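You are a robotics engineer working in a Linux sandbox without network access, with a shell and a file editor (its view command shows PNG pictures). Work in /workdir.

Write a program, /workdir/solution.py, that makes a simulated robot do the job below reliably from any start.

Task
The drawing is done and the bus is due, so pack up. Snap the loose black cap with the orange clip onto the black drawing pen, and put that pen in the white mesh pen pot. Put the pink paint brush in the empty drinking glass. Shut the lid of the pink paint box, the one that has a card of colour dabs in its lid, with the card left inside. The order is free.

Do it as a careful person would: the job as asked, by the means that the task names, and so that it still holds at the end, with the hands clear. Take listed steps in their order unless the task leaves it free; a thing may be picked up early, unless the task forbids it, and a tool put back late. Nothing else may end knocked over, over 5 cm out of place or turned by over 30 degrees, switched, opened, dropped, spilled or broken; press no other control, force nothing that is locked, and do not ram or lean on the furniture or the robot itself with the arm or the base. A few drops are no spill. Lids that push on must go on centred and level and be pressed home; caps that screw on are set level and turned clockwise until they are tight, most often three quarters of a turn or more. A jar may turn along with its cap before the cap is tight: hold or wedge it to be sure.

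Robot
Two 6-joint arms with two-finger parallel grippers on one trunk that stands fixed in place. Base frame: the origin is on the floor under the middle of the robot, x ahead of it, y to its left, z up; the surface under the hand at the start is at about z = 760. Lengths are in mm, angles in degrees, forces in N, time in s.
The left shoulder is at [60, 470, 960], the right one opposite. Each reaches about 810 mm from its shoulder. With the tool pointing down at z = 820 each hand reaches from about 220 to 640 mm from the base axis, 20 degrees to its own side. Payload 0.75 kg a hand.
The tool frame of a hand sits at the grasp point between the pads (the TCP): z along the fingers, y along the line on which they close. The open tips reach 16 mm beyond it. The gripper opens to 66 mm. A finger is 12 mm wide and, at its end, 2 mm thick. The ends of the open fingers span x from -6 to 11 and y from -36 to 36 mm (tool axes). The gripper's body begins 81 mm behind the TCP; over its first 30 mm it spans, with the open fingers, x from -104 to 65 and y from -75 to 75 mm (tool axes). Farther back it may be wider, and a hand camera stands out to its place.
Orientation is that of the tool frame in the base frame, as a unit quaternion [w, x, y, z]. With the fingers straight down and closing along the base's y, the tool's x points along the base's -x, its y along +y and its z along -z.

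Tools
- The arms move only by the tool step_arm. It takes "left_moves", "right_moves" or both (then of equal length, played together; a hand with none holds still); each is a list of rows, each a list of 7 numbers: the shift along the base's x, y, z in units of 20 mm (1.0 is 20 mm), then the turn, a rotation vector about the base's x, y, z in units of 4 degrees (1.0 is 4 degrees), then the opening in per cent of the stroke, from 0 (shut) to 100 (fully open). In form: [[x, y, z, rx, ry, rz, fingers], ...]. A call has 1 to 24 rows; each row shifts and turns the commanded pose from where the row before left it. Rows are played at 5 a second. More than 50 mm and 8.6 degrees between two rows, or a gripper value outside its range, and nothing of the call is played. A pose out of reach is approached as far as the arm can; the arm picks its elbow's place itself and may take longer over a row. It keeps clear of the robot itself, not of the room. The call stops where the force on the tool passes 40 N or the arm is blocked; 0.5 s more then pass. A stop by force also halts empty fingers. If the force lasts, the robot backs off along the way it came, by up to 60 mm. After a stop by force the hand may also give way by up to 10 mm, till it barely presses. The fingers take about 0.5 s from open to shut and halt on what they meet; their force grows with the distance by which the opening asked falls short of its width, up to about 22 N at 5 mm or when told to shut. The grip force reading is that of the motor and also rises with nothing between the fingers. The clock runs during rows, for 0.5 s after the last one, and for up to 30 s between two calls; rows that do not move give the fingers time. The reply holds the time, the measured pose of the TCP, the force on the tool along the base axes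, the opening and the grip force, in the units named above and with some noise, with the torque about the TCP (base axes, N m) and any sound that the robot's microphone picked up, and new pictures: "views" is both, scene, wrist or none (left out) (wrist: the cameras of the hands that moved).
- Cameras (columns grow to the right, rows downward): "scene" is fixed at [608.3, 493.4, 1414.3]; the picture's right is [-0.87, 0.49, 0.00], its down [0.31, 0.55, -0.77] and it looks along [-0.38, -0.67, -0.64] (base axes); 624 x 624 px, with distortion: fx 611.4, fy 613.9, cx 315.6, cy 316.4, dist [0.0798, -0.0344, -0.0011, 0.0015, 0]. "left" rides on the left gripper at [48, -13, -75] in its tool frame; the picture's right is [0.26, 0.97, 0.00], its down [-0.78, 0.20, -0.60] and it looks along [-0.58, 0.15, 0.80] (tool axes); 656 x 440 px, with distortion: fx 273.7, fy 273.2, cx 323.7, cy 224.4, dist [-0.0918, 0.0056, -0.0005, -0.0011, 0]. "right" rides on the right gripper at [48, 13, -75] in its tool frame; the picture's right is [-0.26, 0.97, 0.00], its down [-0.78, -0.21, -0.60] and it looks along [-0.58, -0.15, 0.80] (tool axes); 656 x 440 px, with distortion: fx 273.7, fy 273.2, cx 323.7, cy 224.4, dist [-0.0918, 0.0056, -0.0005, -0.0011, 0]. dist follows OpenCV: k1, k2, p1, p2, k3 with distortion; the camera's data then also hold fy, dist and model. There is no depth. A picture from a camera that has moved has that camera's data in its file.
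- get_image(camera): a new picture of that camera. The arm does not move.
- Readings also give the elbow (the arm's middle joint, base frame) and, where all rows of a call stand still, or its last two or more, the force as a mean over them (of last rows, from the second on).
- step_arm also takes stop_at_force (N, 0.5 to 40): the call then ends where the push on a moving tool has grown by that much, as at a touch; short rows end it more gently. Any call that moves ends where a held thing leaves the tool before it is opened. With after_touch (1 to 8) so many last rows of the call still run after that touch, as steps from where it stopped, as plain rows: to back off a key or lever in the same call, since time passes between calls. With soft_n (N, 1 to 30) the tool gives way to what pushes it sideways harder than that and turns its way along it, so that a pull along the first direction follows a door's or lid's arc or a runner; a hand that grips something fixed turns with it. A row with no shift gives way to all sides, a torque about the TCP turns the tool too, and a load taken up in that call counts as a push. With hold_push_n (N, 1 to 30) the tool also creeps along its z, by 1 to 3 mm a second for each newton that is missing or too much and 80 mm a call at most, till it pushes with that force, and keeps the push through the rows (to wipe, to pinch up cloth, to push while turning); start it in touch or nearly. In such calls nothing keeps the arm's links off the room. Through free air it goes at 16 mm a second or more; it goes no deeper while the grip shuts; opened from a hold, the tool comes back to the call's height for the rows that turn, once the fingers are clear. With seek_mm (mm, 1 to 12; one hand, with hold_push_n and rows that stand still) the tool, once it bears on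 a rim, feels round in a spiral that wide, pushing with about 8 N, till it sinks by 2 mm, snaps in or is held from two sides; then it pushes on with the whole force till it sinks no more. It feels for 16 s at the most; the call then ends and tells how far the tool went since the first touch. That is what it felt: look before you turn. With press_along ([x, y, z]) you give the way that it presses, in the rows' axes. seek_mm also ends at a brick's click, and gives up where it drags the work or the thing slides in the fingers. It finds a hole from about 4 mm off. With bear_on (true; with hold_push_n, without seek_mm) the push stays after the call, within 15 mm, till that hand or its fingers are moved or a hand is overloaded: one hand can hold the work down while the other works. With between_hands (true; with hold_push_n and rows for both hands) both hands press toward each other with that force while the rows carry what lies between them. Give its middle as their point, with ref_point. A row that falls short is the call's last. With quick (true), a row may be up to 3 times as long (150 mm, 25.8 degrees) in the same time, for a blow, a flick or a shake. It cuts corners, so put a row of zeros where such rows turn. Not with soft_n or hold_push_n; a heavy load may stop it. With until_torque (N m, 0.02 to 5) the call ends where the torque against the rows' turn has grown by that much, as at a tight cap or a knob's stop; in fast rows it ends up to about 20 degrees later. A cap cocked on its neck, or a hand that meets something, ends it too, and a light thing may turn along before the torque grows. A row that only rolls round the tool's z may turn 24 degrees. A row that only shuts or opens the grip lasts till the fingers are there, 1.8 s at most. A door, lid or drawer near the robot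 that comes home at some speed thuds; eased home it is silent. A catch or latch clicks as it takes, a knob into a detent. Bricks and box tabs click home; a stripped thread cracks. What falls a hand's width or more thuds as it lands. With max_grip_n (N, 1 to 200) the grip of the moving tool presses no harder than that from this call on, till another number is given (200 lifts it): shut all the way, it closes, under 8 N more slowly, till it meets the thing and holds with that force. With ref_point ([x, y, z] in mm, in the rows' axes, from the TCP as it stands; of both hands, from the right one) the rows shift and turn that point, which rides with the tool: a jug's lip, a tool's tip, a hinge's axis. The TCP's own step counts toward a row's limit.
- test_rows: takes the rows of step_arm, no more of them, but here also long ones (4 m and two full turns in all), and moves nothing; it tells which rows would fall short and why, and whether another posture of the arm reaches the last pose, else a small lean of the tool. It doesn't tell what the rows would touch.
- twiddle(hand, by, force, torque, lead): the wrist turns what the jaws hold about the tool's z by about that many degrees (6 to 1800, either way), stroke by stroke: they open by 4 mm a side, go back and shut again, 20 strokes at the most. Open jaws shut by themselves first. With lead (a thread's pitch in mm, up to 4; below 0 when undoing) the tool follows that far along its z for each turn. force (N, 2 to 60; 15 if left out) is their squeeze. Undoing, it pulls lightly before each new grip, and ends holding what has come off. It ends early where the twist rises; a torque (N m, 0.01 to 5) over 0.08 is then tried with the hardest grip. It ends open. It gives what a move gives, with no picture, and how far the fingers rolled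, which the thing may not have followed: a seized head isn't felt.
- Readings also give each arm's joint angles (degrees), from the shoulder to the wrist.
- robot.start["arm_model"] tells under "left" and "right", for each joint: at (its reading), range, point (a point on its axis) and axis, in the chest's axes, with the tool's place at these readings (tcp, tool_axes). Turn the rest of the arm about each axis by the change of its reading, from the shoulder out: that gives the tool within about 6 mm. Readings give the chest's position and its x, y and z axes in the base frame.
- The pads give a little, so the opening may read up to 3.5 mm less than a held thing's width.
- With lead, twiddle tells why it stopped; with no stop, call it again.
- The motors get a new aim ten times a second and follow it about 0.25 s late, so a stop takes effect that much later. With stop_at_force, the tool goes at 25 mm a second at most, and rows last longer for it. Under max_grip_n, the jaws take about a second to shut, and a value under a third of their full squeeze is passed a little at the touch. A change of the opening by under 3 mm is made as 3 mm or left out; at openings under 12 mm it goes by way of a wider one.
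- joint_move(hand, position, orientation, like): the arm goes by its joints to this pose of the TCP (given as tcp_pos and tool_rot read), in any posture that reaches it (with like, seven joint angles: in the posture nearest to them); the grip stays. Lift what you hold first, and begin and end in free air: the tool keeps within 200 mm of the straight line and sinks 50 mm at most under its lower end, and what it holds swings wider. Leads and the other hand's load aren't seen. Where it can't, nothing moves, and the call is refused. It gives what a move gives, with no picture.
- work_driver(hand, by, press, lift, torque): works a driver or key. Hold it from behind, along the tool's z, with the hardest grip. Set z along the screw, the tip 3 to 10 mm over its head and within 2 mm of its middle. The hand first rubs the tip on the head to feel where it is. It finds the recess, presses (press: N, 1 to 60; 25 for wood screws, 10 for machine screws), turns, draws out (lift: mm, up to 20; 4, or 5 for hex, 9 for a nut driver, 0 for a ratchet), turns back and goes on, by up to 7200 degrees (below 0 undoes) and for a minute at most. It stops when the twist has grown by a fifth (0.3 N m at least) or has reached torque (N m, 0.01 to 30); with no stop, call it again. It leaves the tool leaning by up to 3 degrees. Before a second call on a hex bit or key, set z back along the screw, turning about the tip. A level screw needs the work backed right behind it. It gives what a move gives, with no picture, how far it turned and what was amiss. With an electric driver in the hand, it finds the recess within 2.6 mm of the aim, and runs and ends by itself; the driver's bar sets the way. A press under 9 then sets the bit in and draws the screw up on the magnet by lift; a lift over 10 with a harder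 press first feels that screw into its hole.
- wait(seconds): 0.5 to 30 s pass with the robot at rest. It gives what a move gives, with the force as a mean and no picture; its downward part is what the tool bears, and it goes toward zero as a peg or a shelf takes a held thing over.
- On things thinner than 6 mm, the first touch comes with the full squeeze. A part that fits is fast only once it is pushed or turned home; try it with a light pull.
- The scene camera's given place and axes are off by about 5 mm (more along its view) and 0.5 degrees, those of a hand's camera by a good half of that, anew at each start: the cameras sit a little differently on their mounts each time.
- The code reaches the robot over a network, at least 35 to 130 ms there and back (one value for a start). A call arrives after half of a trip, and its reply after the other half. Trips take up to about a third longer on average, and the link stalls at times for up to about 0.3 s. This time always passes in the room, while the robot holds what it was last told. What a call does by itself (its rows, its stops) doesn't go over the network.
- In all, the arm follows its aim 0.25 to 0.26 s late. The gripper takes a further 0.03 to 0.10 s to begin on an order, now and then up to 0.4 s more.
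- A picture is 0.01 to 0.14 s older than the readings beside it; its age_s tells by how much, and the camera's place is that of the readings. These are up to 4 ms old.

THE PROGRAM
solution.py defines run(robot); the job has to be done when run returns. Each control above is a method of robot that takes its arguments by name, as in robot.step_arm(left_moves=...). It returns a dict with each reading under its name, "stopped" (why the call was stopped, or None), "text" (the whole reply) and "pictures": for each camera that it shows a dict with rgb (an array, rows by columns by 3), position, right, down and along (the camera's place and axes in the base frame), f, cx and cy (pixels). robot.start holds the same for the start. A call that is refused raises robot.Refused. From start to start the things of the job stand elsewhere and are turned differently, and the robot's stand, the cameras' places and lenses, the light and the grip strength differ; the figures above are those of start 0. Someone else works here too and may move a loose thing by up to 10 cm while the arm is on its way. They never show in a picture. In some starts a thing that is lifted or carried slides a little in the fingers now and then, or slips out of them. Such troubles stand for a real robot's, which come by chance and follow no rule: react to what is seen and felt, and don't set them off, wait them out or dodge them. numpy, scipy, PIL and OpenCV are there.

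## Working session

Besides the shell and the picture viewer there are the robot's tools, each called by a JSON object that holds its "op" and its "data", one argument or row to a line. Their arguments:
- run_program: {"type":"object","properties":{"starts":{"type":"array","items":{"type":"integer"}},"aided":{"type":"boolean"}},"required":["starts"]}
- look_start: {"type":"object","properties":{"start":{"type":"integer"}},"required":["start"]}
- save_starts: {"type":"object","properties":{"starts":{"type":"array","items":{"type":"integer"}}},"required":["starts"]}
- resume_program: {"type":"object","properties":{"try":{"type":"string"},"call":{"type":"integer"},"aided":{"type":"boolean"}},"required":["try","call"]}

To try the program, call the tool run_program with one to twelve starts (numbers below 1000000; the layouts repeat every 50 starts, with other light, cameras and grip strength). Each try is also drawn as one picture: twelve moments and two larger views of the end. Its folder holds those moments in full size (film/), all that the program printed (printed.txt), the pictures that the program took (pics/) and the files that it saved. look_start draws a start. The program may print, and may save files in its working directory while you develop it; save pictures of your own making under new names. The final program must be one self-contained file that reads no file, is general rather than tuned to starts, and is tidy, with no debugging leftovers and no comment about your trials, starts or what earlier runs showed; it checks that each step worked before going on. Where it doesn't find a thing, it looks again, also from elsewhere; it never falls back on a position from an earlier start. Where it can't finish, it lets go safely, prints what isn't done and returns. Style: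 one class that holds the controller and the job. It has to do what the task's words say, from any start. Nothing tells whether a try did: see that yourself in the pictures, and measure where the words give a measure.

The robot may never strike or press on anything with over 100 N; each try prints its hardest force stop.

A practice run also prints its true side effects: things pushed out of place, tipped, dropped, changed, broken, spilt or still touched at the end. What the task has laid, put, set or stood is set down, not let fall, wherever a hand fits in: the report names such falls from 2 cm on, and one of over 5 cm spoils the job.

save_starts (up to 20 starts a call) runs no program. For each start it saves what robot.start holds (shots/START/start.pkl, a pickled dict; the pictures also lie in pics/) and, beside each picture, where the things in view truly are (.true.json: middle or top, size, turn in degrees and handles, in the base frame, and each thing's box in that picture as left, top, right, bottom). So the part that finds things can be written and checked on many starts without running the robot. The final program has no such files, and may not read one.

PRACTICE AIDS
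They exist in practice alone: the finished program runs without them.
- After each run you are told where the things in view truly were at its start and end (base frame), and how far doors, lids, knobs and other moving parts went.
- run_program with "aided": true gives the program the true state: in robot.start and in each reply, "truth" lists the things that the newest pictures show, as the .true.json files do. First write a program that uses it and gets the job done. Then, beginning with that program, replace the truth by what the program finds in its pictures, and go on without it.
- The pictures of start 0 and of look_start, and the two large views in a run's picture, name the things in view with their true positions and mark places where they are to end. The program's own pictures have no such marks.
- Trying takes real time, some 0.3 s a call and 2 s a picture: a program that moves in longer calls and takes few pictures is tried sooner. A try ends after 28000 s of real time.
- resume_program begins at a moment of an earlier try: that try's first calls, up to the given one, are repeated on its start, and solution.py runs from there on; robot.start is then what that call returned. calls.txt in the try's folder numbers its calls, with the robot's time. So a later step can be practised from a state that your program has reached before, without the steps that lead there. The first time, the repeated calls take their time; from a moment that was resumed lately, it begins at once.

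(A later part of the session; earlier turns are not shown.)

```bash
cd /workdir/dev/parts; cat 00_head.py 10_arm.py
```

```text
"""Packs up after drawing: caps the pen and puts it in the pen pot, stands the
paint brush in the glass and shuts the paint box.

Lengths are in mm and angles in degrees, in the robot's base frame.
"""
import collections
import contextlib
import itertools
from types import SimpleNamespace as Record

import cv2
import numpy as np
from scipy.optimize import least_squares
from scipy.spatial.transform import Rotation

HANDS = ("left", "right")
X, Y, Z = np.eye(3)
TABLE = 760.0
PLATFORM = np.array([190.0, 700.0, 850.0])  # half sizes of the robot's own stand, with a margin
MOVED_BY = 100.0  # how far someone may move a thing
VESSEL_ROOM = 105.0  # kept clear above the table until the pot and the glass are found
CLUTTER_HEIGHT = 250.0  # kept clear above the table on either side of the work

# Each joint's give (degrees per N m of weight) and friction (degrees, and per N m).
JOINT_GIVE = np.array([0, 0.183, 0.105, 0.49, 0.17, 0])
JOINT_FRICTION = np.array([0.15, 0.53, 0.42, 0.17, 0.22, 0.18])
JOINT_LOAD_FRICTION = np.array([0, 0.086, 0, 0, 0, 0])

# The gripper: full opening, how far the tips reach past the TCP, and spheres
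# (x, y, z, radius in tool axes) round one finger (y from its pad) and the body.
STROKE = 66.0
TIP = 16.0
FINGER = np.array([[2, 0, 10, 6], [2, 2, 0, 10], [1, 5, -16, 14], [0, 9, -34, 19],
                   [0, 14, -56, 25]], float)
BODY = np.array([[x, y, -95, 16] for x in (-12, 12) for y in (-62, -31, 0, 31, 62)]
                + [[48, -13, -77, 15], [48, 13, -77, 15], [-75, 0, -118, 37],
                   [-5, 0, -130, 42], [0, 0, -190, 44]], float)
PICK_OPENING = 24.0
RETREAT = 40.0
PAD = np.array([2.3, 0.0, 7.0])  # where a thing is best held
# A finger's outline as cameras see it: z, least and greatest x, and thickness.
FINGER_OUTLINE = ((TIP + 1.5, -5.5, 10.5, 6), (-25, -19, 20, 25), (-45, -26, 26, 42), (-70, -26, 26, 44))

# The paint box, in its own frame: origin on the table under the middle of the
# body, x towards the hinge.
BOX_HALF = np.array([60.0, 80.0])
BOX_HEIGHT = 22.0
LID_LENGTH = 121.0
LID_THICK = 12.0
PANS = np.array([[-24.7 + 20.6 * row, -61.8 + 18.55 * column, 19.0]
                 for row in range(4) for column in range(7)])
PAN_COLOURS = np.array([list(bytes.fromhex(colour)) for colour in """
    2a201d 312c2c 36241d 69692d 3d2a20 5d7c1f 974721
    2a3226 333790 4db678 2b8788 2d2737 2d6aac 2a616f
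    42234a de321f ae351e 76201a 9d223c f43c2b e4282e
    f09b42 ee7046 d8941e f1832d eccf37 f2b32d ebc488""".split()], float)
DABS = np.array([[-33.5 - 20.3 * row, -61.0 + 17.1 * column, 4.5]  # in the lid's frame
                 for row in range(4) for column in range(7)])

# The pot and the glass: outer size, the rim's circle and half width, and the floor's height and radius.
VESSELS = {"pot": Record(radius=41.0, height=98.0, rim=39.0, rim_height=95.0, band=2.5, floor=3.0,
                         foot=36.0),
           "glass": Record(radius=38.0, height=105.0, rim=35.0, rim_height=102.5, band=1.5, floor=10.0,
                           foot=25.0)}

# The slim things, each measured from one end: the pen from its nib, the cap from
# its mouth, the capped pen from the cap's top and the brush from the handle's tip.
# Each has radii along it, blunt ends, a mark (colour, from, to, off the axis) and
# the score from which a sighting of it counts.
TONE, GLINT, ORANGE, PINK, BLACK, SEEN = range(6)
RODS = {
    "pen": Record(length=127.0, radius=5.0, ends=[1], mark=(GLINT, 2.5, 7.5, 0), sure=0.21,
                  profile=([9, 15, 26, 28, 45, 126], [1.7, 3.8, 3.9, 4.6, 4.9, 4.9])),
    "cap": Record(length=37.0, radius=5.7, ends=[0, 1], mark=(ORANGE, 14, 32, 6.8), sure=0.235,
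                  profile=([2, 34], [5.5, 5.5])),
    "capped pen": Record(length=136.5, radius=5.5, ends=[0, 1], mark=(ORANGE, 5, 23, 6.8), sure=0.24,
                         profile=([3, 37, 38, 135], [5.5, 5.5, 4.7, 4.9])),
    "brush": Record(length=190.0, radius=3.8, ends=[0], mark=(PINK, 3, 141, 0), sure=0.45,
                    profile=([2, 120, 144, 180], [1.9, 4.0, 3.1, 2.4]))}
CAP_DEPTH = 27.5  # how far the nib goes into the cap

# The ways to hold each: how far along it, and the angle between it and the
# fingers, which is positive where its first end is on the camera's side.
GRASPS = {"pen": [((52, 58), (66, 88))],
          "cap": [((23, 24), (135, 165)), ((23, 24), (108, 135))],
          "capped pen": [((112, 120), (112, 150)), ((112, 120), (-112, -150)),
                         ((16, 24), (30, 68)), ((16, 24), (-30, -68))],
          "brush": [((118, 130), (85, 120)), ((118, 130), (-85, -120))]}
# The same for a hand that takes a thing only to pass it on.
PASSING_GRASPS = {"pen": [((98, 108), (80, 125)), ((98, 108), (-80, -125))],
                  "capped pen": [((60, 76), (60, 120)), ((60, 76), (-60, -120))],
                  "brush": [((55, 70), (55, 100)), ((55, 70), (-55, -100))]}


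class Trouble(Exception):
    """A step did not work out."""


class Slip(Trouble):
    """A hand has lost what it held."""


def unit(vector):
    return vector / np.linalg.norm(vector)


def turn(axis, angle):
    """The rotation by an angle about a unit axis."""
    x, y, z = axis
    cross = np.array([[0, -z, y], [z, 0, -x], [-y, x, 0]])
    angle = np.radians(angle)
    return np.eye(3) + np.sin(angle) * cross + (1 - np.cos(angle)) * cross @ cross


def rotation(vector):
    return Rotation.from_rotvec(vector, degrees=True).as_matrix()


def rotation_vector(matrix):
    return Rotation.from_matrix(matrix).as_rotvec(degrees=True)


def heading(angle):
    """The level unit vector that points so many degrees left of ahead."""
    return turn(Z, angle)[:, 0]


def bearing(vector):
    return np.degrees(np.arctan2(vector[1], vector[0]))


def angle_between(a, b):
    return np.degrees(np.arccos(np.clip(unit(a) @ unit(b), -1, 1)))


def frame(z, x):
    """Axes with this z and an x as near as can be to the one given."""
    z = unit(z)
    x = unit(x - z * (x @ z))
    return np.column_stack([x, np.cross(z, x), z])


def blur(image, sigma):
    return cv2.GaussianBlur(np.asarray(image, np.float32), (0, 0), sigma)


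class PackUp:
    """The controller and the job."""

    def __init__(self, robot):
        self.robot = robot
        self.state = robot.start
        self.random = np.random.default_rng(0)
        self.arm = {hand: self.describe_arm(hand) for hand in HANDS}
        self.note(robot.start)
        for hand, arm in self.arm.items():
            arm.aim = arm.read + 0.75 * self.lead(hand, arm.read, 0)
        self.box = None
        self.lane = None
        self.vessels = {}
        self.rods = {}  # the slim things that are on the table, as last seen
        self.homes = {}  # where each was taken from
        self.stood = {}  # the vessel over which each has left a hand
        self.alarms = collections.Counter()  # how often each thing has seemed to have moved
        self.heard = ""

    # ------------------------------------------------------------ kinematics

    def describe_arm(self, hand):
        """An arm's dimensions and the state that its controller keeps."""
        model = self.state["arm_model"][hand]
        point = np.array(model["point"])
        upper = point[3] - point[1]
        picture = self.state["pictures"][hand]
        tcp, axes = self.read_pose(hand)
        return Record(
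            side=np.sign(model["axis"][0][2]),
            shoulder=point[1] + self.state["chest position"],
            upper=np.linalg.norm(upper),
            crank=angle_between(upper, Z) - model["at"][1],
            fore=np.linalg.norm(point[5] - point[3]),
            tool=np.linalg.norm(model["tcp"] - point[5]),
            limits=np.delete(np.array(model["range"]), 2, axis=0),
            lens=axes.T @ (picture["position"] - tcp),
            lens_axes=axes.T @ frame(picture["along"], picture["right"]),
            offset=np.zeros(6),     # true minus read joint angles
            stand=np.eye(3),        # how the arm's base is tilted
            mount=np.zeros(6),      # the camera's shift and turn on its mount
            read=None,              # the joint angles as read
            aim=None,               # the commanded joint angles
            adrift=False,           # whether the robot has changed the command by itself
            way=np.zeros(6),        # the way each joint was last driven
            opening=STROKE,
            load=None,              # the slim thing that it holds, in tool axes
            passing=False)          # whether it holds that only to pass it on

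    def chain(self, hand, q, stand=None):
        """Each joint's place and axis, then the TCP's place and axes."""
        arm = self.arm[hand]
        base = (arm.stand if stand is None else stand) @ turn(Z, arm.side * q[0])
        elbow = arm.shoulder + arm.upper * base @ turn(Y, q[1] + arm.crank)[:, 2]
        fore = base @ turn(Y, q[1] + q[2]) @ turn(Z, arm.side * q[3])
        wrist = elbow + arm.fore * fore[:, 2]
        tool = fore @ turn(Y, q[4]) @ turn(Z, arm.side * q[5])
        places = np.array([arm.shoulder, arm.shoulder, elbow, wrist, wrist, wrist])
        axes = np.array([arm.side * base[:, 2], base[:, 1], base[:, 1], arm.side * fore[:, 2],
                         fore[:, 1], arm.side * tool[:, 2]])
        return places, axes, wrist + arm.tool * tool[:, 2], tool

    def forward(self, hand, q):
        return self.chain(hand, q)[2:]

    def nominal(self, hand, q):
        """The pose that the robot itself reckons for these joint readings."""
        return self.chain(hand, q, np.eye(3))[2:]

    def jacobian(self, hand, q):
        places, axes, tcp, _ = self.chain(hand, q)
        return np.vstack([np.radians(np.cross(axes, tcp - places)).T, axes.T])

    def inverse(self, hand, tcp, axes):
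        """Joint angles for a pose, whether or not they are within the limits."""
        arm = self.arm[hand]
        wrist = (tcp - arm.tool * axes[:, 2] - arm.shoulder) @ arm.stand
        span = np.linalg.norm(wrist)
        inner = [np.degrees(np.arccos(np.clip((a * a + span * span - b * b) / (2 * a * span), -1, 1)))
                 for a, b in ((arm.upper, arm.fore), (arm.fore, arm.upper))]
        slope = angle_between(wrist, Z)
        shoulder = slope - inner[0] - arm.crank
        rest = (arm.stand @ turn(Z, bearing(wrist)) @ turn(Y, slope + inner[1])).T @ axes
        return np.array([arm.side * bearing(wrist), shoulder, slope + inner[1] - shoulder,
                         arm.side * bearing(rest[:, 2]), angle_between(rest[:, 2], Z),
                         arm.side * bearing([-rest[2, 0], rest[2, 1]])])

    def joint_margin(self, hand, q):
        """Degrees left to the nearest limit, stretched elbow or straight wrist."""
        arm = self.arm[hand]
        low, high = arm.limits.T + [[4], [-4]]
        low[2] = arm.crank + 19
        low[4] = 14
        return min((q - low).min(), (high - q).min())

    def read_pose(self, hand):
        w, x, y, z = self.state[hand + "_tool_rot"]
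        return np.array(self.state[hand + "_tcp_pos"]), Rotation.from_quat([x, y, z, w]).as_matrix()

    def motor_joints(self, hand):
        """The joint readings, refined by the finer reading of the tool's pose."""
        q = np.delete(self.state[hand + "_joint angles"], 2)
        tcp, axes = self.nominal(hand, q)
        read_tcp, read_axes = self.read_pose(hand)
        weight = np.array([0.6, 0.6, 0.6, 1, 1, 1])
        miss = np.r_[read_tcp - tcp, rotation_vector(read_axes @ axes.T)]
        system = np.vstack([weight[:, None] * self.jacobian(hand, q), np.eye(6)])
        return q + np.linalg.lstsq(system, np.r_[weight * miss, np.zeros(6)], rcond=None)[0]

    def note(self, reply):
        """Takes in the readings of a reply."""
        self.state = reply
        for hand, arm in self.arm.items():
            arm.read = self.motor_joints(hand)

    def joints(self, hand):
        return self.arm[hand].read + self.arm[hand].offset

    def pose(self, hand):
        return self.forward(hand, self.joints(hand))

    def held(self, hand):
        """A hand's load as it lies in the base frame."""
        load = self.arm[hand].load
        tcp, axes = self.pose(hand)
        return Record(name=load.name, end=tcp + axes @ load.end, axes=axes @ load.axes)

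    @staticmethod
    def as_load(rod, tcp, axes):
        """A slim thing in the axes of a tool that has shut on it, and so centred it."""
        local = axes.T @ rod.axes
        return Record(name=rod.name, end=axes.T @ (rod.end - tcp) * [1, 0, 1],
                      axes=frame(local[:, 2] * [1, 0, 1], local[:, 0]))

    @staticmethod
    def carrying(load, end, axis, closing):
        """The tool pose that has a load's end at a place and its axis and the fingers' closing along these."""
        axes = frame(axis, closing) @ frame(load.axes[:, 2], Y).T
        return end - axes @ load.end, axes

    @staticmethod
    def middle(rod):
        return rod.end + rod.axes[:, 2] * RODS[rod.name].length / 2

    # ------------------------------------------------------------- clearance

    def hand_spheres(self, opening):
        """Spheres round the gripper, in tool axes; the fingers' come first."""
        finger = FINGER + [0, opening / 2, 0, 0]
        return np.vstack([finger, finger * [1, -1, 1, 1], BODY])

    @staticmethod
    def rod_spheres(rod):
        kind = RODS[rod.name]
        along = np.linspace(kind.radius, kind.length - kind.radius, 16)[:, None]
        return np.c_[rod.end + along * rod.axes[:, 2], np.full(16, kind.radius)]

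    @staticmethod
    def rod_distance(rod, points):
        """How far points are from the axis of a slim thing."""
        along = np.clip((points - rod.end) @ rod.axes[:, 2], 0, RODS[rod.name].length)
        return np.linalg.norm(points - rod.end - along[..., None] * rod.axes[:, 2], axis=-1)

    def spheres(self, hand, q, opening=None, loaded=True):
        """Spheres round the gripper, the forearm and the load, which may have swivelled a little."""
        arm = self.arm[hand]
        places, _, tcp, axes = self.chain(hand, q)
        forearm = places[2] + np.linspace(0, 0.8, 5)[:, None] * (places[3] - places[2])
        local = [self.hand_spheres(arm.opening if opening is None else opening),
                 np.c_[(forearm - tcp) @ axes, np.full(5, 40)]]
        if loaded and arm.load:
            local.append(self.rod_spheres(arm.load))
            local[-1][:, 3] += 0.05 * np.linalg.norm(local[-1][:, :3], axis=1)
        local = np.vstack(local)
        return np.c_[tcp + local[:, :3] @ axes.T, local[:, 3]]

    def room_gap(self, spheres, ignore=()):
        """Each sphere's distance from the nearest thing that stands on the table."""
        points = spheres[:, :3]
        gaps = [points[:, 2] - TABLE - VESSEL_ROOM] if len(self.vessels) < len(VESSELS) else []

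        def block(local, half):
            outside = np.abs(local) - half
            return np.linalg.norm(np.maximum(outside, 0), axis=1) + np.minimum(outside.max(1), 0)

        for name, vessel in self.vessels.items():
            if name not in ignore:
                local = np.c_[np.linalg.norm(points[:, :2] - vessel.place[:2], axis=1), points[:, 2] - TABLE]
                length = max((RODS[rod].length for rod in self.stood if self.stood[rod] == name), default=0)
                gaps.append(block(local, [VESSELS[name].radius + length / 8, max(VESSELS[name].height, length + 5)]))
        for name, rod in self.rods.items():
            if name not in ignore:
                gaps.append(self.rod_distance(rod, points) - RODS[name].radius)
        gaps.append(block(points, PLATFORM))
        if self.lane:
            for wall, side in ((self.lane.left, 1), (self.lane.right, -1)):
                middle = [self.lane.front + 1000, wall + 1000 * side, TABLE]
                gaps.append(block(points - middle, [1000, 1000, CLUTTER_HEIGHT]))
        if self.box and "box" not in ignore:
            local = (points - self.box.place) @ turn(Z, self.box.yaw)
            gaps.append(block(local, [*BOX_HALF, BOX_HEIGHT]))
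            hinge, axes = self.lid_frame(self.box, self.box.lid)
            half = np.array([LID_LENGTH / 2, BOX_HALF[1], LID_THICK / 2])
            gaps.append(block((points - hinge) @ axes - half * [-1, 0, 1], half))
        return np.min(gaps, axis=0) - spheres[:, 3]

    def berth(self, spheres):
        """How far spheres keep from wherever someone might move the vessels."""
        gaps = [np.maximum(np.linalg.norm(spheres[:, :2] - vessel.place[:2], axis=1) - VESSELS[name].radius - MOVED_BY,
                           spheres[:, 2] - TABLE - VESSELS[name].height) - spheres[:, 3]
                for name, vessel in self.vessels.items()]
        return np.min(gaps, initial=MOVED_BY)

    def clearance(self, hand, q, opening=None, ignore=()):
        """The least distance from an arm to the things, the table and the other arm.

        Things, the "table", the other "arm" and the "load" may be ignored; even
        so the gripper's body stays above whatever low clutter lies on the table.
        """
        own = self.spheres(hand, q, opening, "load" not in ignore)
        height = own[:, 2] - own[:, 3] - TABLE
        gaps = [self.room_gap(own, ignore).min(), height[2 * len(FINGER):][:len(BODY)].min() - 22]
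        if "table" not in ignore:
            gaps.append(height.min() - 10)
        if "arm" not in ignore:
            gaps.append(self.sphere_gap(own, self.spheres(self.other(hand), self.joints(self.other(hand)))))
        return min(gaps)

    @staticmethod
    def sphere_gap(a, b):
        apart = np.linalg.norm(a[:, None, :3] - b[None, :, :3], axis=2)
        return (apart - a[:, None, 3] - b[None, :, 3]).min()

    @staticmethod
    def other(hand):
        return HANDS[1 - HANDS.index(hand)]

    @staticmethod
    def lid_frame(box, angle):
        """The hinge's middle and the lid's axes: it runs along -x, z is its outside."""
        axes = turn(Z, box.yaw)
        return box.place + axes @ [BOX_HALF[0], 0, BOX_HEIGHT], axes @ turn(Y, angle)
```

```bash
cd /workdir/dev/parts; cat 20_move.py 30_cam.py
```

```text
    # ---------------------------------------------------------------- motion

    def slack(self, hand, q):
        """How far each joint sags under its command, and how far friction lets it trail."""
        places, axes, _, tool = self.chain(hand, q)
        weights = np.array([0.0181 * (places[2] - places[0]), 0.0131 * (places[3] - places[2]), tool[:, 2]])
        borne = np.array([weights[first:].sum(0) for first in (0, 0, 1, 2, 2, 2)])
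        torque = (axes * np.cross(borne, Z)).sum(1)
        return -JOINT_GIVE * torque, JOINT_FRICTION + JOINT_LOAD_FRICTION * abs(torque)

    def lead(self, hand, q, way):
        """How far the command must be ahead of joints that slide this way (1, -1 or 0 for at rest)."""
        sag, trail = self.slack(hand, q)
        return way * trail - sag

    def neutral(self, hand):
        """The command under which an arm's joints neither pull nor push."""
        return self.arm[hand].read + self.lead(hand, self.arm[hand].read, 0)

    def command(self, hand, aims, **options):
        """Sends rows that take the commanded joint angles through this list."""
        arm = self.arm[hand]
        poses = [self.nominal(hand, q) for q in [arm.aim, *aims]]
        rows = np.array([[*((tcp - tcp0) / 20), *(rotation_vector(axes @ axes0.T) / 4), 100 * arm.opening / STROKE]
                         for (tcp0, axes0), (tcp, axes) in zip(poses, poses[1:])]).tolist()
        arm.aim = aims[-1]
        for first in range(0, len(rows), 24):
            self.note(self.robot.step_arm(**{hand + "_moves": rows[first:first + 24]}, **options))
            self.heard += " ".join(line for line in self.state["text"].splitlines() if "heard" in line)
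            halted = self.state["stopped"] or "out of reach" in self.state["text"]
            if halted or "hold_push_n" in options:
                arm.aim, arm.way, arm.adrift = self.neutral(hand), np.zeros(6), True
                self.arm[self.other(hand)].adrift |= bool(halted)
            self.check_loads()
            if halted:
                return False
        return True

    def check_loads(self):
        for hand, arm in self.arm.items():
            if arm.load and self.state[hand + "_grip_width"] < 2:
                raise Slip("the %s slipped out of the %s hand" % (self.write_off(hand), hand))

    def write_off(self, hand):
        """Takes a hand's load to be on the table below it from now on; gives its name."""
        rod, self.arm[hand].load = self.held(hand), None
        kind = RODS[rod.name]
        below = self.middle(rod) * [1, 1, 0] + TABLE * Z
        if rod.name == "cap" and rod.axes[2, 2] > 0.7:
            end, axes = below, frame(Z, rod.axes[:, 0])
        else:
            axes = frame(heading(bearing(rod.axes[:, 2])), Z)
            end = below + kind.radius * Z - axes[:, 2] * kind.length / 2
        self.rods[rod.name] = Record(name=rod.name, end=end, axes=axes, score=0, sure=False)
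        for name, vessel in self.vessels.items():
            if np.linalg.norm(below - vessel.place) < VESSELS[name].radius:
                self.stood[rod.name] = name
        return rod.name

    def follow(self, hand, path, **options):
        """Drives an arm along a list of true joint angles, making up for sag and friction.

        A joint that only goes on a little keeps the lead that it has.
        """
        arm = self.arm[hand]
        if arm.adrift:
            self.relax(hand)
        last = first = self.joints(hand)
        kept = arm.aim - (last - arm.offset) - self.lead(hand, last, arm.way)
        aims = [arm.aim]
        for q in path:
            way = np.where(abs(q - last) > 0.02, np.sign(q - last), arm.way)
            kept *= (way == arm.way) & (abs(q - first) < 0.6)
            arm.way, last = way, q
            goal = q - arm.offset + self.lead(hand, q, way) + kept
            aims += list(np.linspace(aims[-1], goal, self.row_count(hand, aims[-1], goal, 45, 8) + 1)[1:])
        return self.command(hand, aims[1:], **options)

    def row_count(self, hand, start, end, shift, twist):
        """How many rows of at most this shift and twist lie between two postures."""
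        (tcp0, axes0), (tcp, axes) = self.forward(hand, start), self.forward(hand, end)
        return int(np.ceil(max(np.linalg.norm(tcp - tcp0) / shift,
                               np.linalg.norm(rotation_vector(axes @ axes0.T)) / twist, 1e-6)))

    def sweep(self, hand, start, end):
        """An eased path in joint space. A stretched elbow goes slowly, since its
        friction would else read as a blow on the tool."""
        marks = np.linspace(start, end, 9)
        pace = []
        for a, b in zip(marks, marks[1:]):
            elbow_step = np.interp(min(a[2], b[2]), [30, 70], [1.2, 7])
            pace.append(max(self.row_count(hand, a, b, 3, 0.65) / 10, abs(b[2] - a[2]) / elbow_step))
        count = int(sum(pace)) + 3
        speed = np.minimum(np.minimum(np.arange(count), np.arange(count)[::-1]) + 1, 3)
        parts = np.interp(np.cumsum(speed) / speed.sum(), np.cumsum([0, *pace]) / sum(pace), np.linspace(0, 1, 9))
        return list(start + parts[:, None] * (end - start))

    def line(self, hand, start, end, step=10.0):
        """Joint angles along the straight line between two poses; None if out of reach."""
        shift, twist = end[0] - start[0], rotation_vector(end[1] @ start[1].T)
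        count = int(max(np.linalg.norm(shift) / step, np.linalg.norm(twist) / 4)) + 1
        path = np.array([self.inverse(hand, start[0] + part * shift, rotation(part * twist) @ start[1])
                         for part in np.linspace(0, 1, count + 1)])
        if abs(np.diff(path, axis=0)).max() > 25 or min(self.joint_margin(hand, q) for q in path[1:]) < -3:
            return None
        return list(path[1:])

    def settle(self, hand, goal, tolerance=1.0, point=TIP * Z):
        """Nudges an arm until a point of its tool is where these joint angles would put it.

        The big joints move in jerks, so they are left alone once they are
        near, and the wrist takes up the rest across the fingers.
        """
        tcp, axes = self.forward(hand, goal)
        weight = np.zeros((6, 6))
        weight[:3, :3] = np.diag([1, 1, 0.4]) @ axes.T
        weight[:3, 3:] = weight[:3, :3] @ np.radians(np.cross(np.eye(3), axes @ point)).T
        weight[3:, 3:] = 0.3 * np.eye(3)
        tries = np.zeros(6)
        for _ in range(5):
            q = self.joints(hand)
            now, now_axes = self.forward(hand, q)
            miss = weight @ np.r_[tcp - now, rotation_vector(axes @ now_axes.T)]
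            if np.linalg.norm(miss) < tolerance:
                return
            jacobian = weight @ self.jacobian(hand, q)
            best = None
            for big in ([], [0], [1], [2], [0, 1], [0, 2], [1, 2], [0, 1, 2]):
                used = big + [3, 4, 5]
                step = np.zeros(6)
                step[used] = np.linalg.lstsq(jacobian[:, used], miss, rcond=None)[0]
                back = step * self.arm[hand].way < 0
                cost = np.linalg.norm(miss - jacobian @ step) + (0.15 + 0.25 * back)[big].sum()
                if best is None or cost < best[0]:
                    best = cost, step
            step = 0.85 * best[1] * (abs(best[1]) > 0.05)
            if not self.follow(hand, [q + step * (1 + 0.6 * tries)]):
                return
            stuck = abs(self.joints(hand) - q) < 0.3 * abs(step)
            tries = stuck * np.minimum(tries + 1, 2)

    def glide(self, hand, tcp, axes=None, step=10.0, tolerance=None, **options):
        """Moves the tool in a straight line."""
        start = self.pose(hand)
        path = self.line(hand, start, (tcp, start[1] if axes is None else axes), step)
        if path is None:
            raise Trouble("a straight move is out of reach")
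        done = self.follow(hand, path, **options)
        if done and tolerance:
            self.settle(hand, path[-1], tolerance)
        return done

    def route(self, hand, goal, roundabout=False):
        """The roomiest of some ways to these joint angles; None if none is clear. A load stays above the table."""
        start = self.joints(hand)
        loaded = bool(self.arm[hand].load)

        def gaps(q):
            room = self.clearance(hand, q)
            if loaded:
                room = min(room, self.forward(hand, q)[0][0] - self.lane.front + 55)
            return np.array([room, self.berth(self.spheres(hand, q))])

        def shortfall(q):
            """Near a tight start or goal, less room has to do."""
            wanted = np.minimum((end_gaps + abs(ends - q).max(1)[:, None] * [0.4, 2]).min(0), [35, 10])
            room = gaps(q)
            return np.maximum(wanted - room, 0) @ [1, 0.15] if room[0] >= min(10, wanted[0]) else np.inf

        def raised(q, lift):
            tcp, axes = self.forward(hand, q)
            back = unit((self.arm[hand].shoulder - tcp) * [1, 1, 0])
            return self.inverse(hand, tcp + lift * (Z + 0.4 * back), axes)

        def scattered():
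            return raised((start + goal) / 2, self.random.uniform(0, 200)) + self.random.normal(0, 15, 6)

        ends = np.array([start, goal])
        end_gaps = np.array([gaps(start), gaps(goal)]) - 3
        lifts = (0, 50), (50, 0), (30, 80), (80, 30), (90, 90), (160, 160), (240, 240)
        routes = [] if roundabout else [[]] + [[raised(start, up), raised(goal, down)] for up, down in lifts]
        routes += [[scattered()] for _ in range(40)]
        routes += [[raised(start, 50), scattered(), raised(goal, 50)] for _ in range(60)]
        best, least = None, np.inf
        for marks in routes:
            if all(self.joint_margin(hand, q) > 0 for q in marks):
                marks = [start, *marks, goal]
                path = [q for a, b in zip(marks, marks[1:]) for q in self.sweep(hand, a, b)]
                worst = 0
                for q in path + [(a + b) / 2 for a, b in zip(path, path[1:]) if loaded]:
                    worst = max(worst, shortfall(q))
                    if worst + len(path) / 5 >= least:
                        break
                else:
                    best, least = path, worst + len(path) / 5
                    if worst < 2:
                        break
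        return best

    def travel(self, hand, goal, tolerance=None):
        """Takes an arm to these joint angles. A stop on the way may be mere friction, so it tries again."""
        for attempt in range(3):
            path = self.route(hand, goal, attempt == 2)
            if not path:
                raise Trouble("no clear way for the %s arm" % hand)
            if self.follow(hand, path):
                return self.settle(hand, goal, tolerance) if tolerance else None
        raise Trouble("the %s arm was stopped on its way" % hand)

    def press(self, hand, force):
        """Leans on what the tool touches with about this force, without pushing it sideways."""
        arm = self.arm[hand]
        q = self.joints(hand)
        torque = np.degrees(force @ self.jacobian(hand, q)[:3]) / 1000
        arm.way = np.clip(torque, -1, 1)
        goal = q - arm.offset + self.lead(hand, q, arm.way) + 0.65 * JOINT_GIVE * torque
        return self.command(hand, np.linspace(arm.aim, goal, self.row_count(hand, arm.aim, goal, 3, 3) + 1)[1:])

    def relax(self, hand):
        """Takes the strain off an arm. A command that is adrift is given anew as a whole pose."""
        arm = self.arm[hand]
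        goal, arm.way = self.neutral(hand), np.zeros(6)
        if arm.adrift:
            tcp, axes = self.nominal(hand, goal)
            with contextlib.suppress(self.robot.Refused):
                self.note(self.robot.joint_move(
                    hand=hand, position=tcp.tolist(), like=list(self.state[hand + "_joint angles"]),
                    orientation=np.roll(Rotation.from_matrix(axes).as_quat(), 1).tolist()))
                arm.aim, arm.adrift = goal, bool(self.state["stopped"])
        else:
            self.command(hand, np.linspace(arm.aim, goal, self.row_count(hand, arm.aim, goal, 20, 6) + 1)[1:])

    def grip(self, hand, opening, **options):
        """Sets the fingers; gives the width that they come to."""
        arm = self.arm[hand]
        arm.opening = opening
        self.command(hand, [arm.aim], **options)
        return self.state[hand + "_grip_width"]

    def park(self, hand):
        arm = self.arm[hand]
        place = arm.shoulder + [190, 150 * arm.side, 150]
        q = self.inverse(hand, place, frame(-Z, -heading(35 * arm.side)))
        if abs(q - self.joints(hand)).max() > 5:
            self.travel(hand, q)

    def make_way(self, hand, point):
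        """Takes a hand away from where the other is to work; a load stays low over the table."""
        if not self.arm[hand].load:
            return self.park(hand)
        tcp, axes = self.pose(hand)

        def rate(x, y, z, yaw):
            place = np.array([x, y, z])
            plan = self.ease(hand, [(place, turn(Z, yaw) @ axes)], needed=20)
            if plan:
                apart = np.linalg.norm(self.spheres(hand, plan.postures[0])[:, :2] - point[:2], axis=1).min()
                plan.score += min(apart, 190) / 2 - z / 10 - np.linalg.norm(place - tcp) / 30 - abs(yaw) / 10
            return plan

        sideways = sorted(point[1] - self.arm[hand].side * np.array([80, 330]))
        plan = self.best_of(rate, [self.lane.front, sideways[0], TABLE + 50, -60],
                            [self.lane.front + 130, sideways[1], TABLE + 280, 60], 500)
        if plan:
            self.travel(hand, plan.postures[0])

    # -------------------------------------------------------------- planning

    def best_of(self, rate, low, high, count=1200):
        """A random search for the values to which rate() gives the plan of the highest score."""
        low, high = np.array([low, high], float)
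        best = None
        for index in range(3 * count):
            values = self.random.uniform(low, high)
            if best and index > 0.6 * count:
                values = np.clip(best.values + 0.2 * (values - (low + high) / 2), low, high)
            plan = rate(*values)
            if plan and (not best or plan.score > best.score):
                best, plan.values = plan, values
            if best and index > count and (index - count) % (count // 3) == 0:
                break
        return best

    def ease(self, hand, poses, opening=None, ignore=(), needed=3):
        """A plan for a run of tool poses, scored by how far it keeps from limits and things; None if too near."""
        postures = [self.inverse(hand, *pose) for pose in poses]
        margin = min(self.joint_margin(hand, q) for q in postures)
        if margin < 4 or abs(np.diff(postures, axis=0)).max(initial=0) > 50:
            return None
        gap = min(self.clearance(hand, q, opening, ignore) for q in postures)
        if gap < needed:
            return None
        berth = min(self.berth(self.spheres(hand, q, opening)) for q in postures)
        return Record(hand=hand, poses=poses, postures=postures,
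                      score=min(margin, 22) + min(gap, 18) + min(berth, 0) / 15)

    # --------------------------------------------------------------- cameras

    def look(self, hand, shown=None):
        """A new picture of a hand's camera, with the camera's place and the picture's features."""
        self.note(self.robot.wait(seconds=0.5))
        self.check_loads()
        picture = self.robot.get_image(camera=hand)["pictures"][hand]
        view = Record(camera=hand, q=self.arm[hand].read, rgb=picture["rgb"].astype(np.float32),
                      focal=np.array([picture["f"], picture["fy"]]),
                      middle=np.array([picture["cx"], picture["cy"]]),
                      dist=np.array(picture["dist"], float))
        view.place, view.axes = self.hand_camera(hand, view.q)
        view.maps = self.features(view.rgb, self.free_sight(view, shown))
        return view

    def hand_camera(self, hand, reading):
        """Place and axes of a hand's camera at these joint readings."""
        arm = self.arm[hand]
        tcp, axes = self.forward(hand, reading + arm.offset)
        return (tcp + axes @ (arm.lens + arm.lens_axes @ arm.mount[:3]),
                axes @ arm.lens_axes @ rotation(arm.mount[3:]))

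    def vantages(self, hand, target, distances, count, accept, busy):
        """Postures, as unlike each other as can be, from which a hand's camera has a free sight of a point.

        They keep out of the way of the postures that the other arm is busy in.
        """
        arm, other = self.arm[hand], self.other(hand)
        outward = bearing(target - arm.shoulder)
        busy = busy or [self.joints(other)]
        blocking = self.spheres(other, busy[0], loaded=False)
        swept = np.vstack([self.spheres(other, q) for q in busy])
        postures, roomy = [], []
        for _ in range(6000):
            yaw, pitch, roll, spin = self.random.uniform([-45, -15, -40, -110], [45, 75, 40, 110])
            axes = turn(Z, outward + yaw) @ turn(X, roll) @ turn(Y, 180 - pitch) @ turn(Z, spin)
            aside = [-0.22, self.random.uniform(-0.6, 0.6), 1] if arm.load else [-0.35, -0.13 * arm.side, 1]
            sight = axes @ unit(np.array(aside))
            if not accept(sight):
                continue
            distance = self.random.uniform(*distances)
            q = self.inverse(hand, target - sight * distance - axes @ arm.lens, axes)
            if abs(q[3]) > 130 or self.joint_margin(hand, q) < 10:
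                continue
            line = np.c_[target - np.linspace(25, distance - 30, 16)[:, None] * sight, np.zeros(16)]
            opening = None if arm.load else STROKE
            own = self.spheres(hand, q, opening)
            if (self.clearance(hand, q, opening) > 25 and self.sphere_gap(own, swept) > 25
                    and self.sphere_gap(line, own[2 * len(FINGER) + len(BODY):]) > 8
                    and self.sphere_gap(line, blocking) > 3
                    and (not self.rods or self.room_gap(line, RODS).min() > 1)
                    and (not arm.load or own[0, 0] > self.lane.front - 30)):
                postures.append(q)
                roomy += [q] * bool(self.berth(own) > 5)
                if len(roomy) == 14 * count:
                    break
        postures = roomy if len(roomy) > 2 * count else postures
        if not postures:
            return []
        scaled = np.array(postures) * [2, 1.5, 1, 1, 1.5, 0.6]
        chosen = [np.abs(postures - self.joints(hand)).max(1).argmin()]
        while len(chosen) < min(count, len(postures)):
            chosen.append(np.linalg.norm(scaled[:, None] - scaled[chosen], axis=2).min(1).argmax())
        return sorted((postures[i] for i in chosen), key=lambda q: abs(q[5] - postures[chosen[0]][5]))

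    def look_at(self, hand, target, distances, count, accept, shown=None, busy=None):
        """Pictures of a point from several sides, along lines of sight that are accepted."""
        views = []
        for q in self.vantages(hand, target, distances, count, accept, busy):
            try:
                self.travel(hand, q)
            except Slip:
                raise
            except Trouble:
                continue
            if not self.arm[hand].load and self.arm[hand].opening < STROKE:
                self.grip(hand, STROKE)
            views.append(self.look(hand, shown))
        return views

    def watch_over(self, plan, target, nearest, accept):
        """Posts the idle hand where it can watch a plan being carried out; gives its first picture in a list."""
        for near in range(nearest, 400, 80):
            views = self.look_at(self.other(plan.hand), target, (near, near + 80), 1, accept, plan.hand, plan.postures)
            if views:
                return views
        self.park(self.other(plan.hand))
        return []

    @staticmethod
    def project(view, points, camera=None):
        """Pixels of points; those behind or far beside the camera go off the picture."""
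        place, axes = camera or (view.place, view.axes)
        local = (points - place) @ axes
        depth = local[..., 2]
        x, y = (local[..., i] / np.maximum(depth, 1e-3) for i in (0, 1))
        square = x * x + y * y
        k1, k2, p1, p2, k3 = view.dist
        radial = 1 + square * (k1 + square * (k2 + square * k3))
        bent = np.stack([x * radial + 2 * p1 * x * y + p2 * (square + 2 * x * x),
                         y * radial + p1 * (square + 2 * y * y) + 2 * p2 * x * y], axis=-1)
        return np.where(((depth > 1) & (square < 4.5))[..., None], bent * view.focal + view.middle, -1e4)

    @staticmethod
    def rays(view, pixels):
        matrix = np.array([[view.focal[0], 0, view.middle[0]], [0, view.focal[1], view.middle[1]], [0, 0, 1]])
        flat = cv2.undistortPointsIter(np.asarray(pixels, float).reshape(-1, 1, 2), matrix, view.dist,
                                       None, None, (cv2.TERM_CRITERIA_COUNT, 20, 0))[:, 0]
        rays = np.c_[flat, np.ones(len(flat))] @ view.axes.T
        return rays / np.linalg.norm(rays, axis=1, keepdims=True)

    def unproject(self, view, pixels, height):
        """The points at this height that the pixels show."""
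        rays = self.rays(view, pixels)
        return view.place + rays * (height - view.place[2]) / rays[:, 2:]

    def cover(self, view, mask, points):
        """Clears a mask where a view shows the solid that these points span."""
        pixels = self.project(view, points)
        pixels = pixels[pixels[:, 0] > -5e3]
        if len(pixels):
            cv2.fillConvexPoly(mask, cv2.convexHull(pixels.astype(np.int32)), 0)

    def free_sight(self, view, shown=None):
        """1 where a view is not blocked by the arms or their loads, bar the load of the hand shown."""
        mask = np.ones(view.rgb.shape[:2], np.float32)
        circle = np.exp(2j * np.pi * np.arange(12) / 12)[:, None]
        for hand in HANDS:
            tcp, axes = self.pose(hand)
            half = self.state[hand + "_grip_width"] / 2
            corners = np.array([[x, half + y, z] for z, low, high, outer in FINGER_OUTLINE
                                for x in (low, high) for y in (-2, outer)])
            edges = np.vstack([np.linspace(a, b, 8) for a, b in itertools.combinations(corners, 2)])
            for side in (-1, 1):
                self.cover(view, mask, tcp + (edges * [1, side, 1]) @ axes.T)
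            spheres = self.spheres(hand, self.joints(hand), loaded=False)[2 * len(FINGER):] * (hand != view.camera)
            if self.arm[hand].load and hand != shown:
                spheres = np.vstack([spheres, self.rod_spheres(self.held(hand)) + [0, 0, 0, 3]])
            for sphere in spheres[spheres[:, 3] > 0]:
                across = frame(sphere[:3] - view.place, view.axes[:, 0])
                ring = circle.real * across[:, 0] + circle.imag * across[:, 1]
                self.cover(view, mask, sphere[:3] + 1.2 * sphere[3] * ring)
        return mask

    @staticmethod
    def features(rgb, mask):
        """Maps of what the things are told by, in the order of TONE to SEEN."""
        smooth = blur(rgb, 0.6) + 15
        red, green, blue = np.log(smooth).transpose(2, 0, 1)
        tone = np.log(smooth.mean(2))
        ground = cv2.morphologyEx(tone, cv2.MORPH_OPEN, np.ones((9, 9), np.uint8))
        glint = (tone - ground - 0.25) / 0.9 * (ground < 4.7) - 2 * abs(red - blue - blur(red - blue, 6))
        orange = np.minimum(red - green, green - blue) / 0.3 - 1
        orange -= 3 * np.maximum(cv2.morphologyEx(orange, cv2.MORPH_OPEN, np.ones((15, 15), np.uint8)) + 0.5, 0)
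        pink = np.minimum(red - green, 2 * (blue - green) + 0.4) / 0.4 - 0.7
        black = np.minimum((5.15 - np.maximum(red, blue)) / 0.4, 2 - abs(red - blue) / 0.35)
        return np.dstack([tone, *np.clip([glint, orange, pink, black], 0, 1), mask]).astype(np.float32)

    def sample(self, view, image, points):
        """An image's values where these points lie; zero off the picture."""
        pixels = self.project(view, points).astype(np.float32)
        values = cv2.remap(image, pixels.reshape(len(pixels), -1, 2), None, cv2.INTER_LINEAR)
        return values.reshape(pixels.shape[:-1] + image.shape[2:])

    @staticmethod
    def level_grid(low, high, height, step):
        """Points of a level rectangle: rows run along x, columns along y."""
        x, y = np.meshgrid(np.arange(low[0], high[0], step), np.arange(low[1], high[1], step), indexing="ij")
        return np.stack([x, y, np.full_like(x, height)], axis=-1)
```

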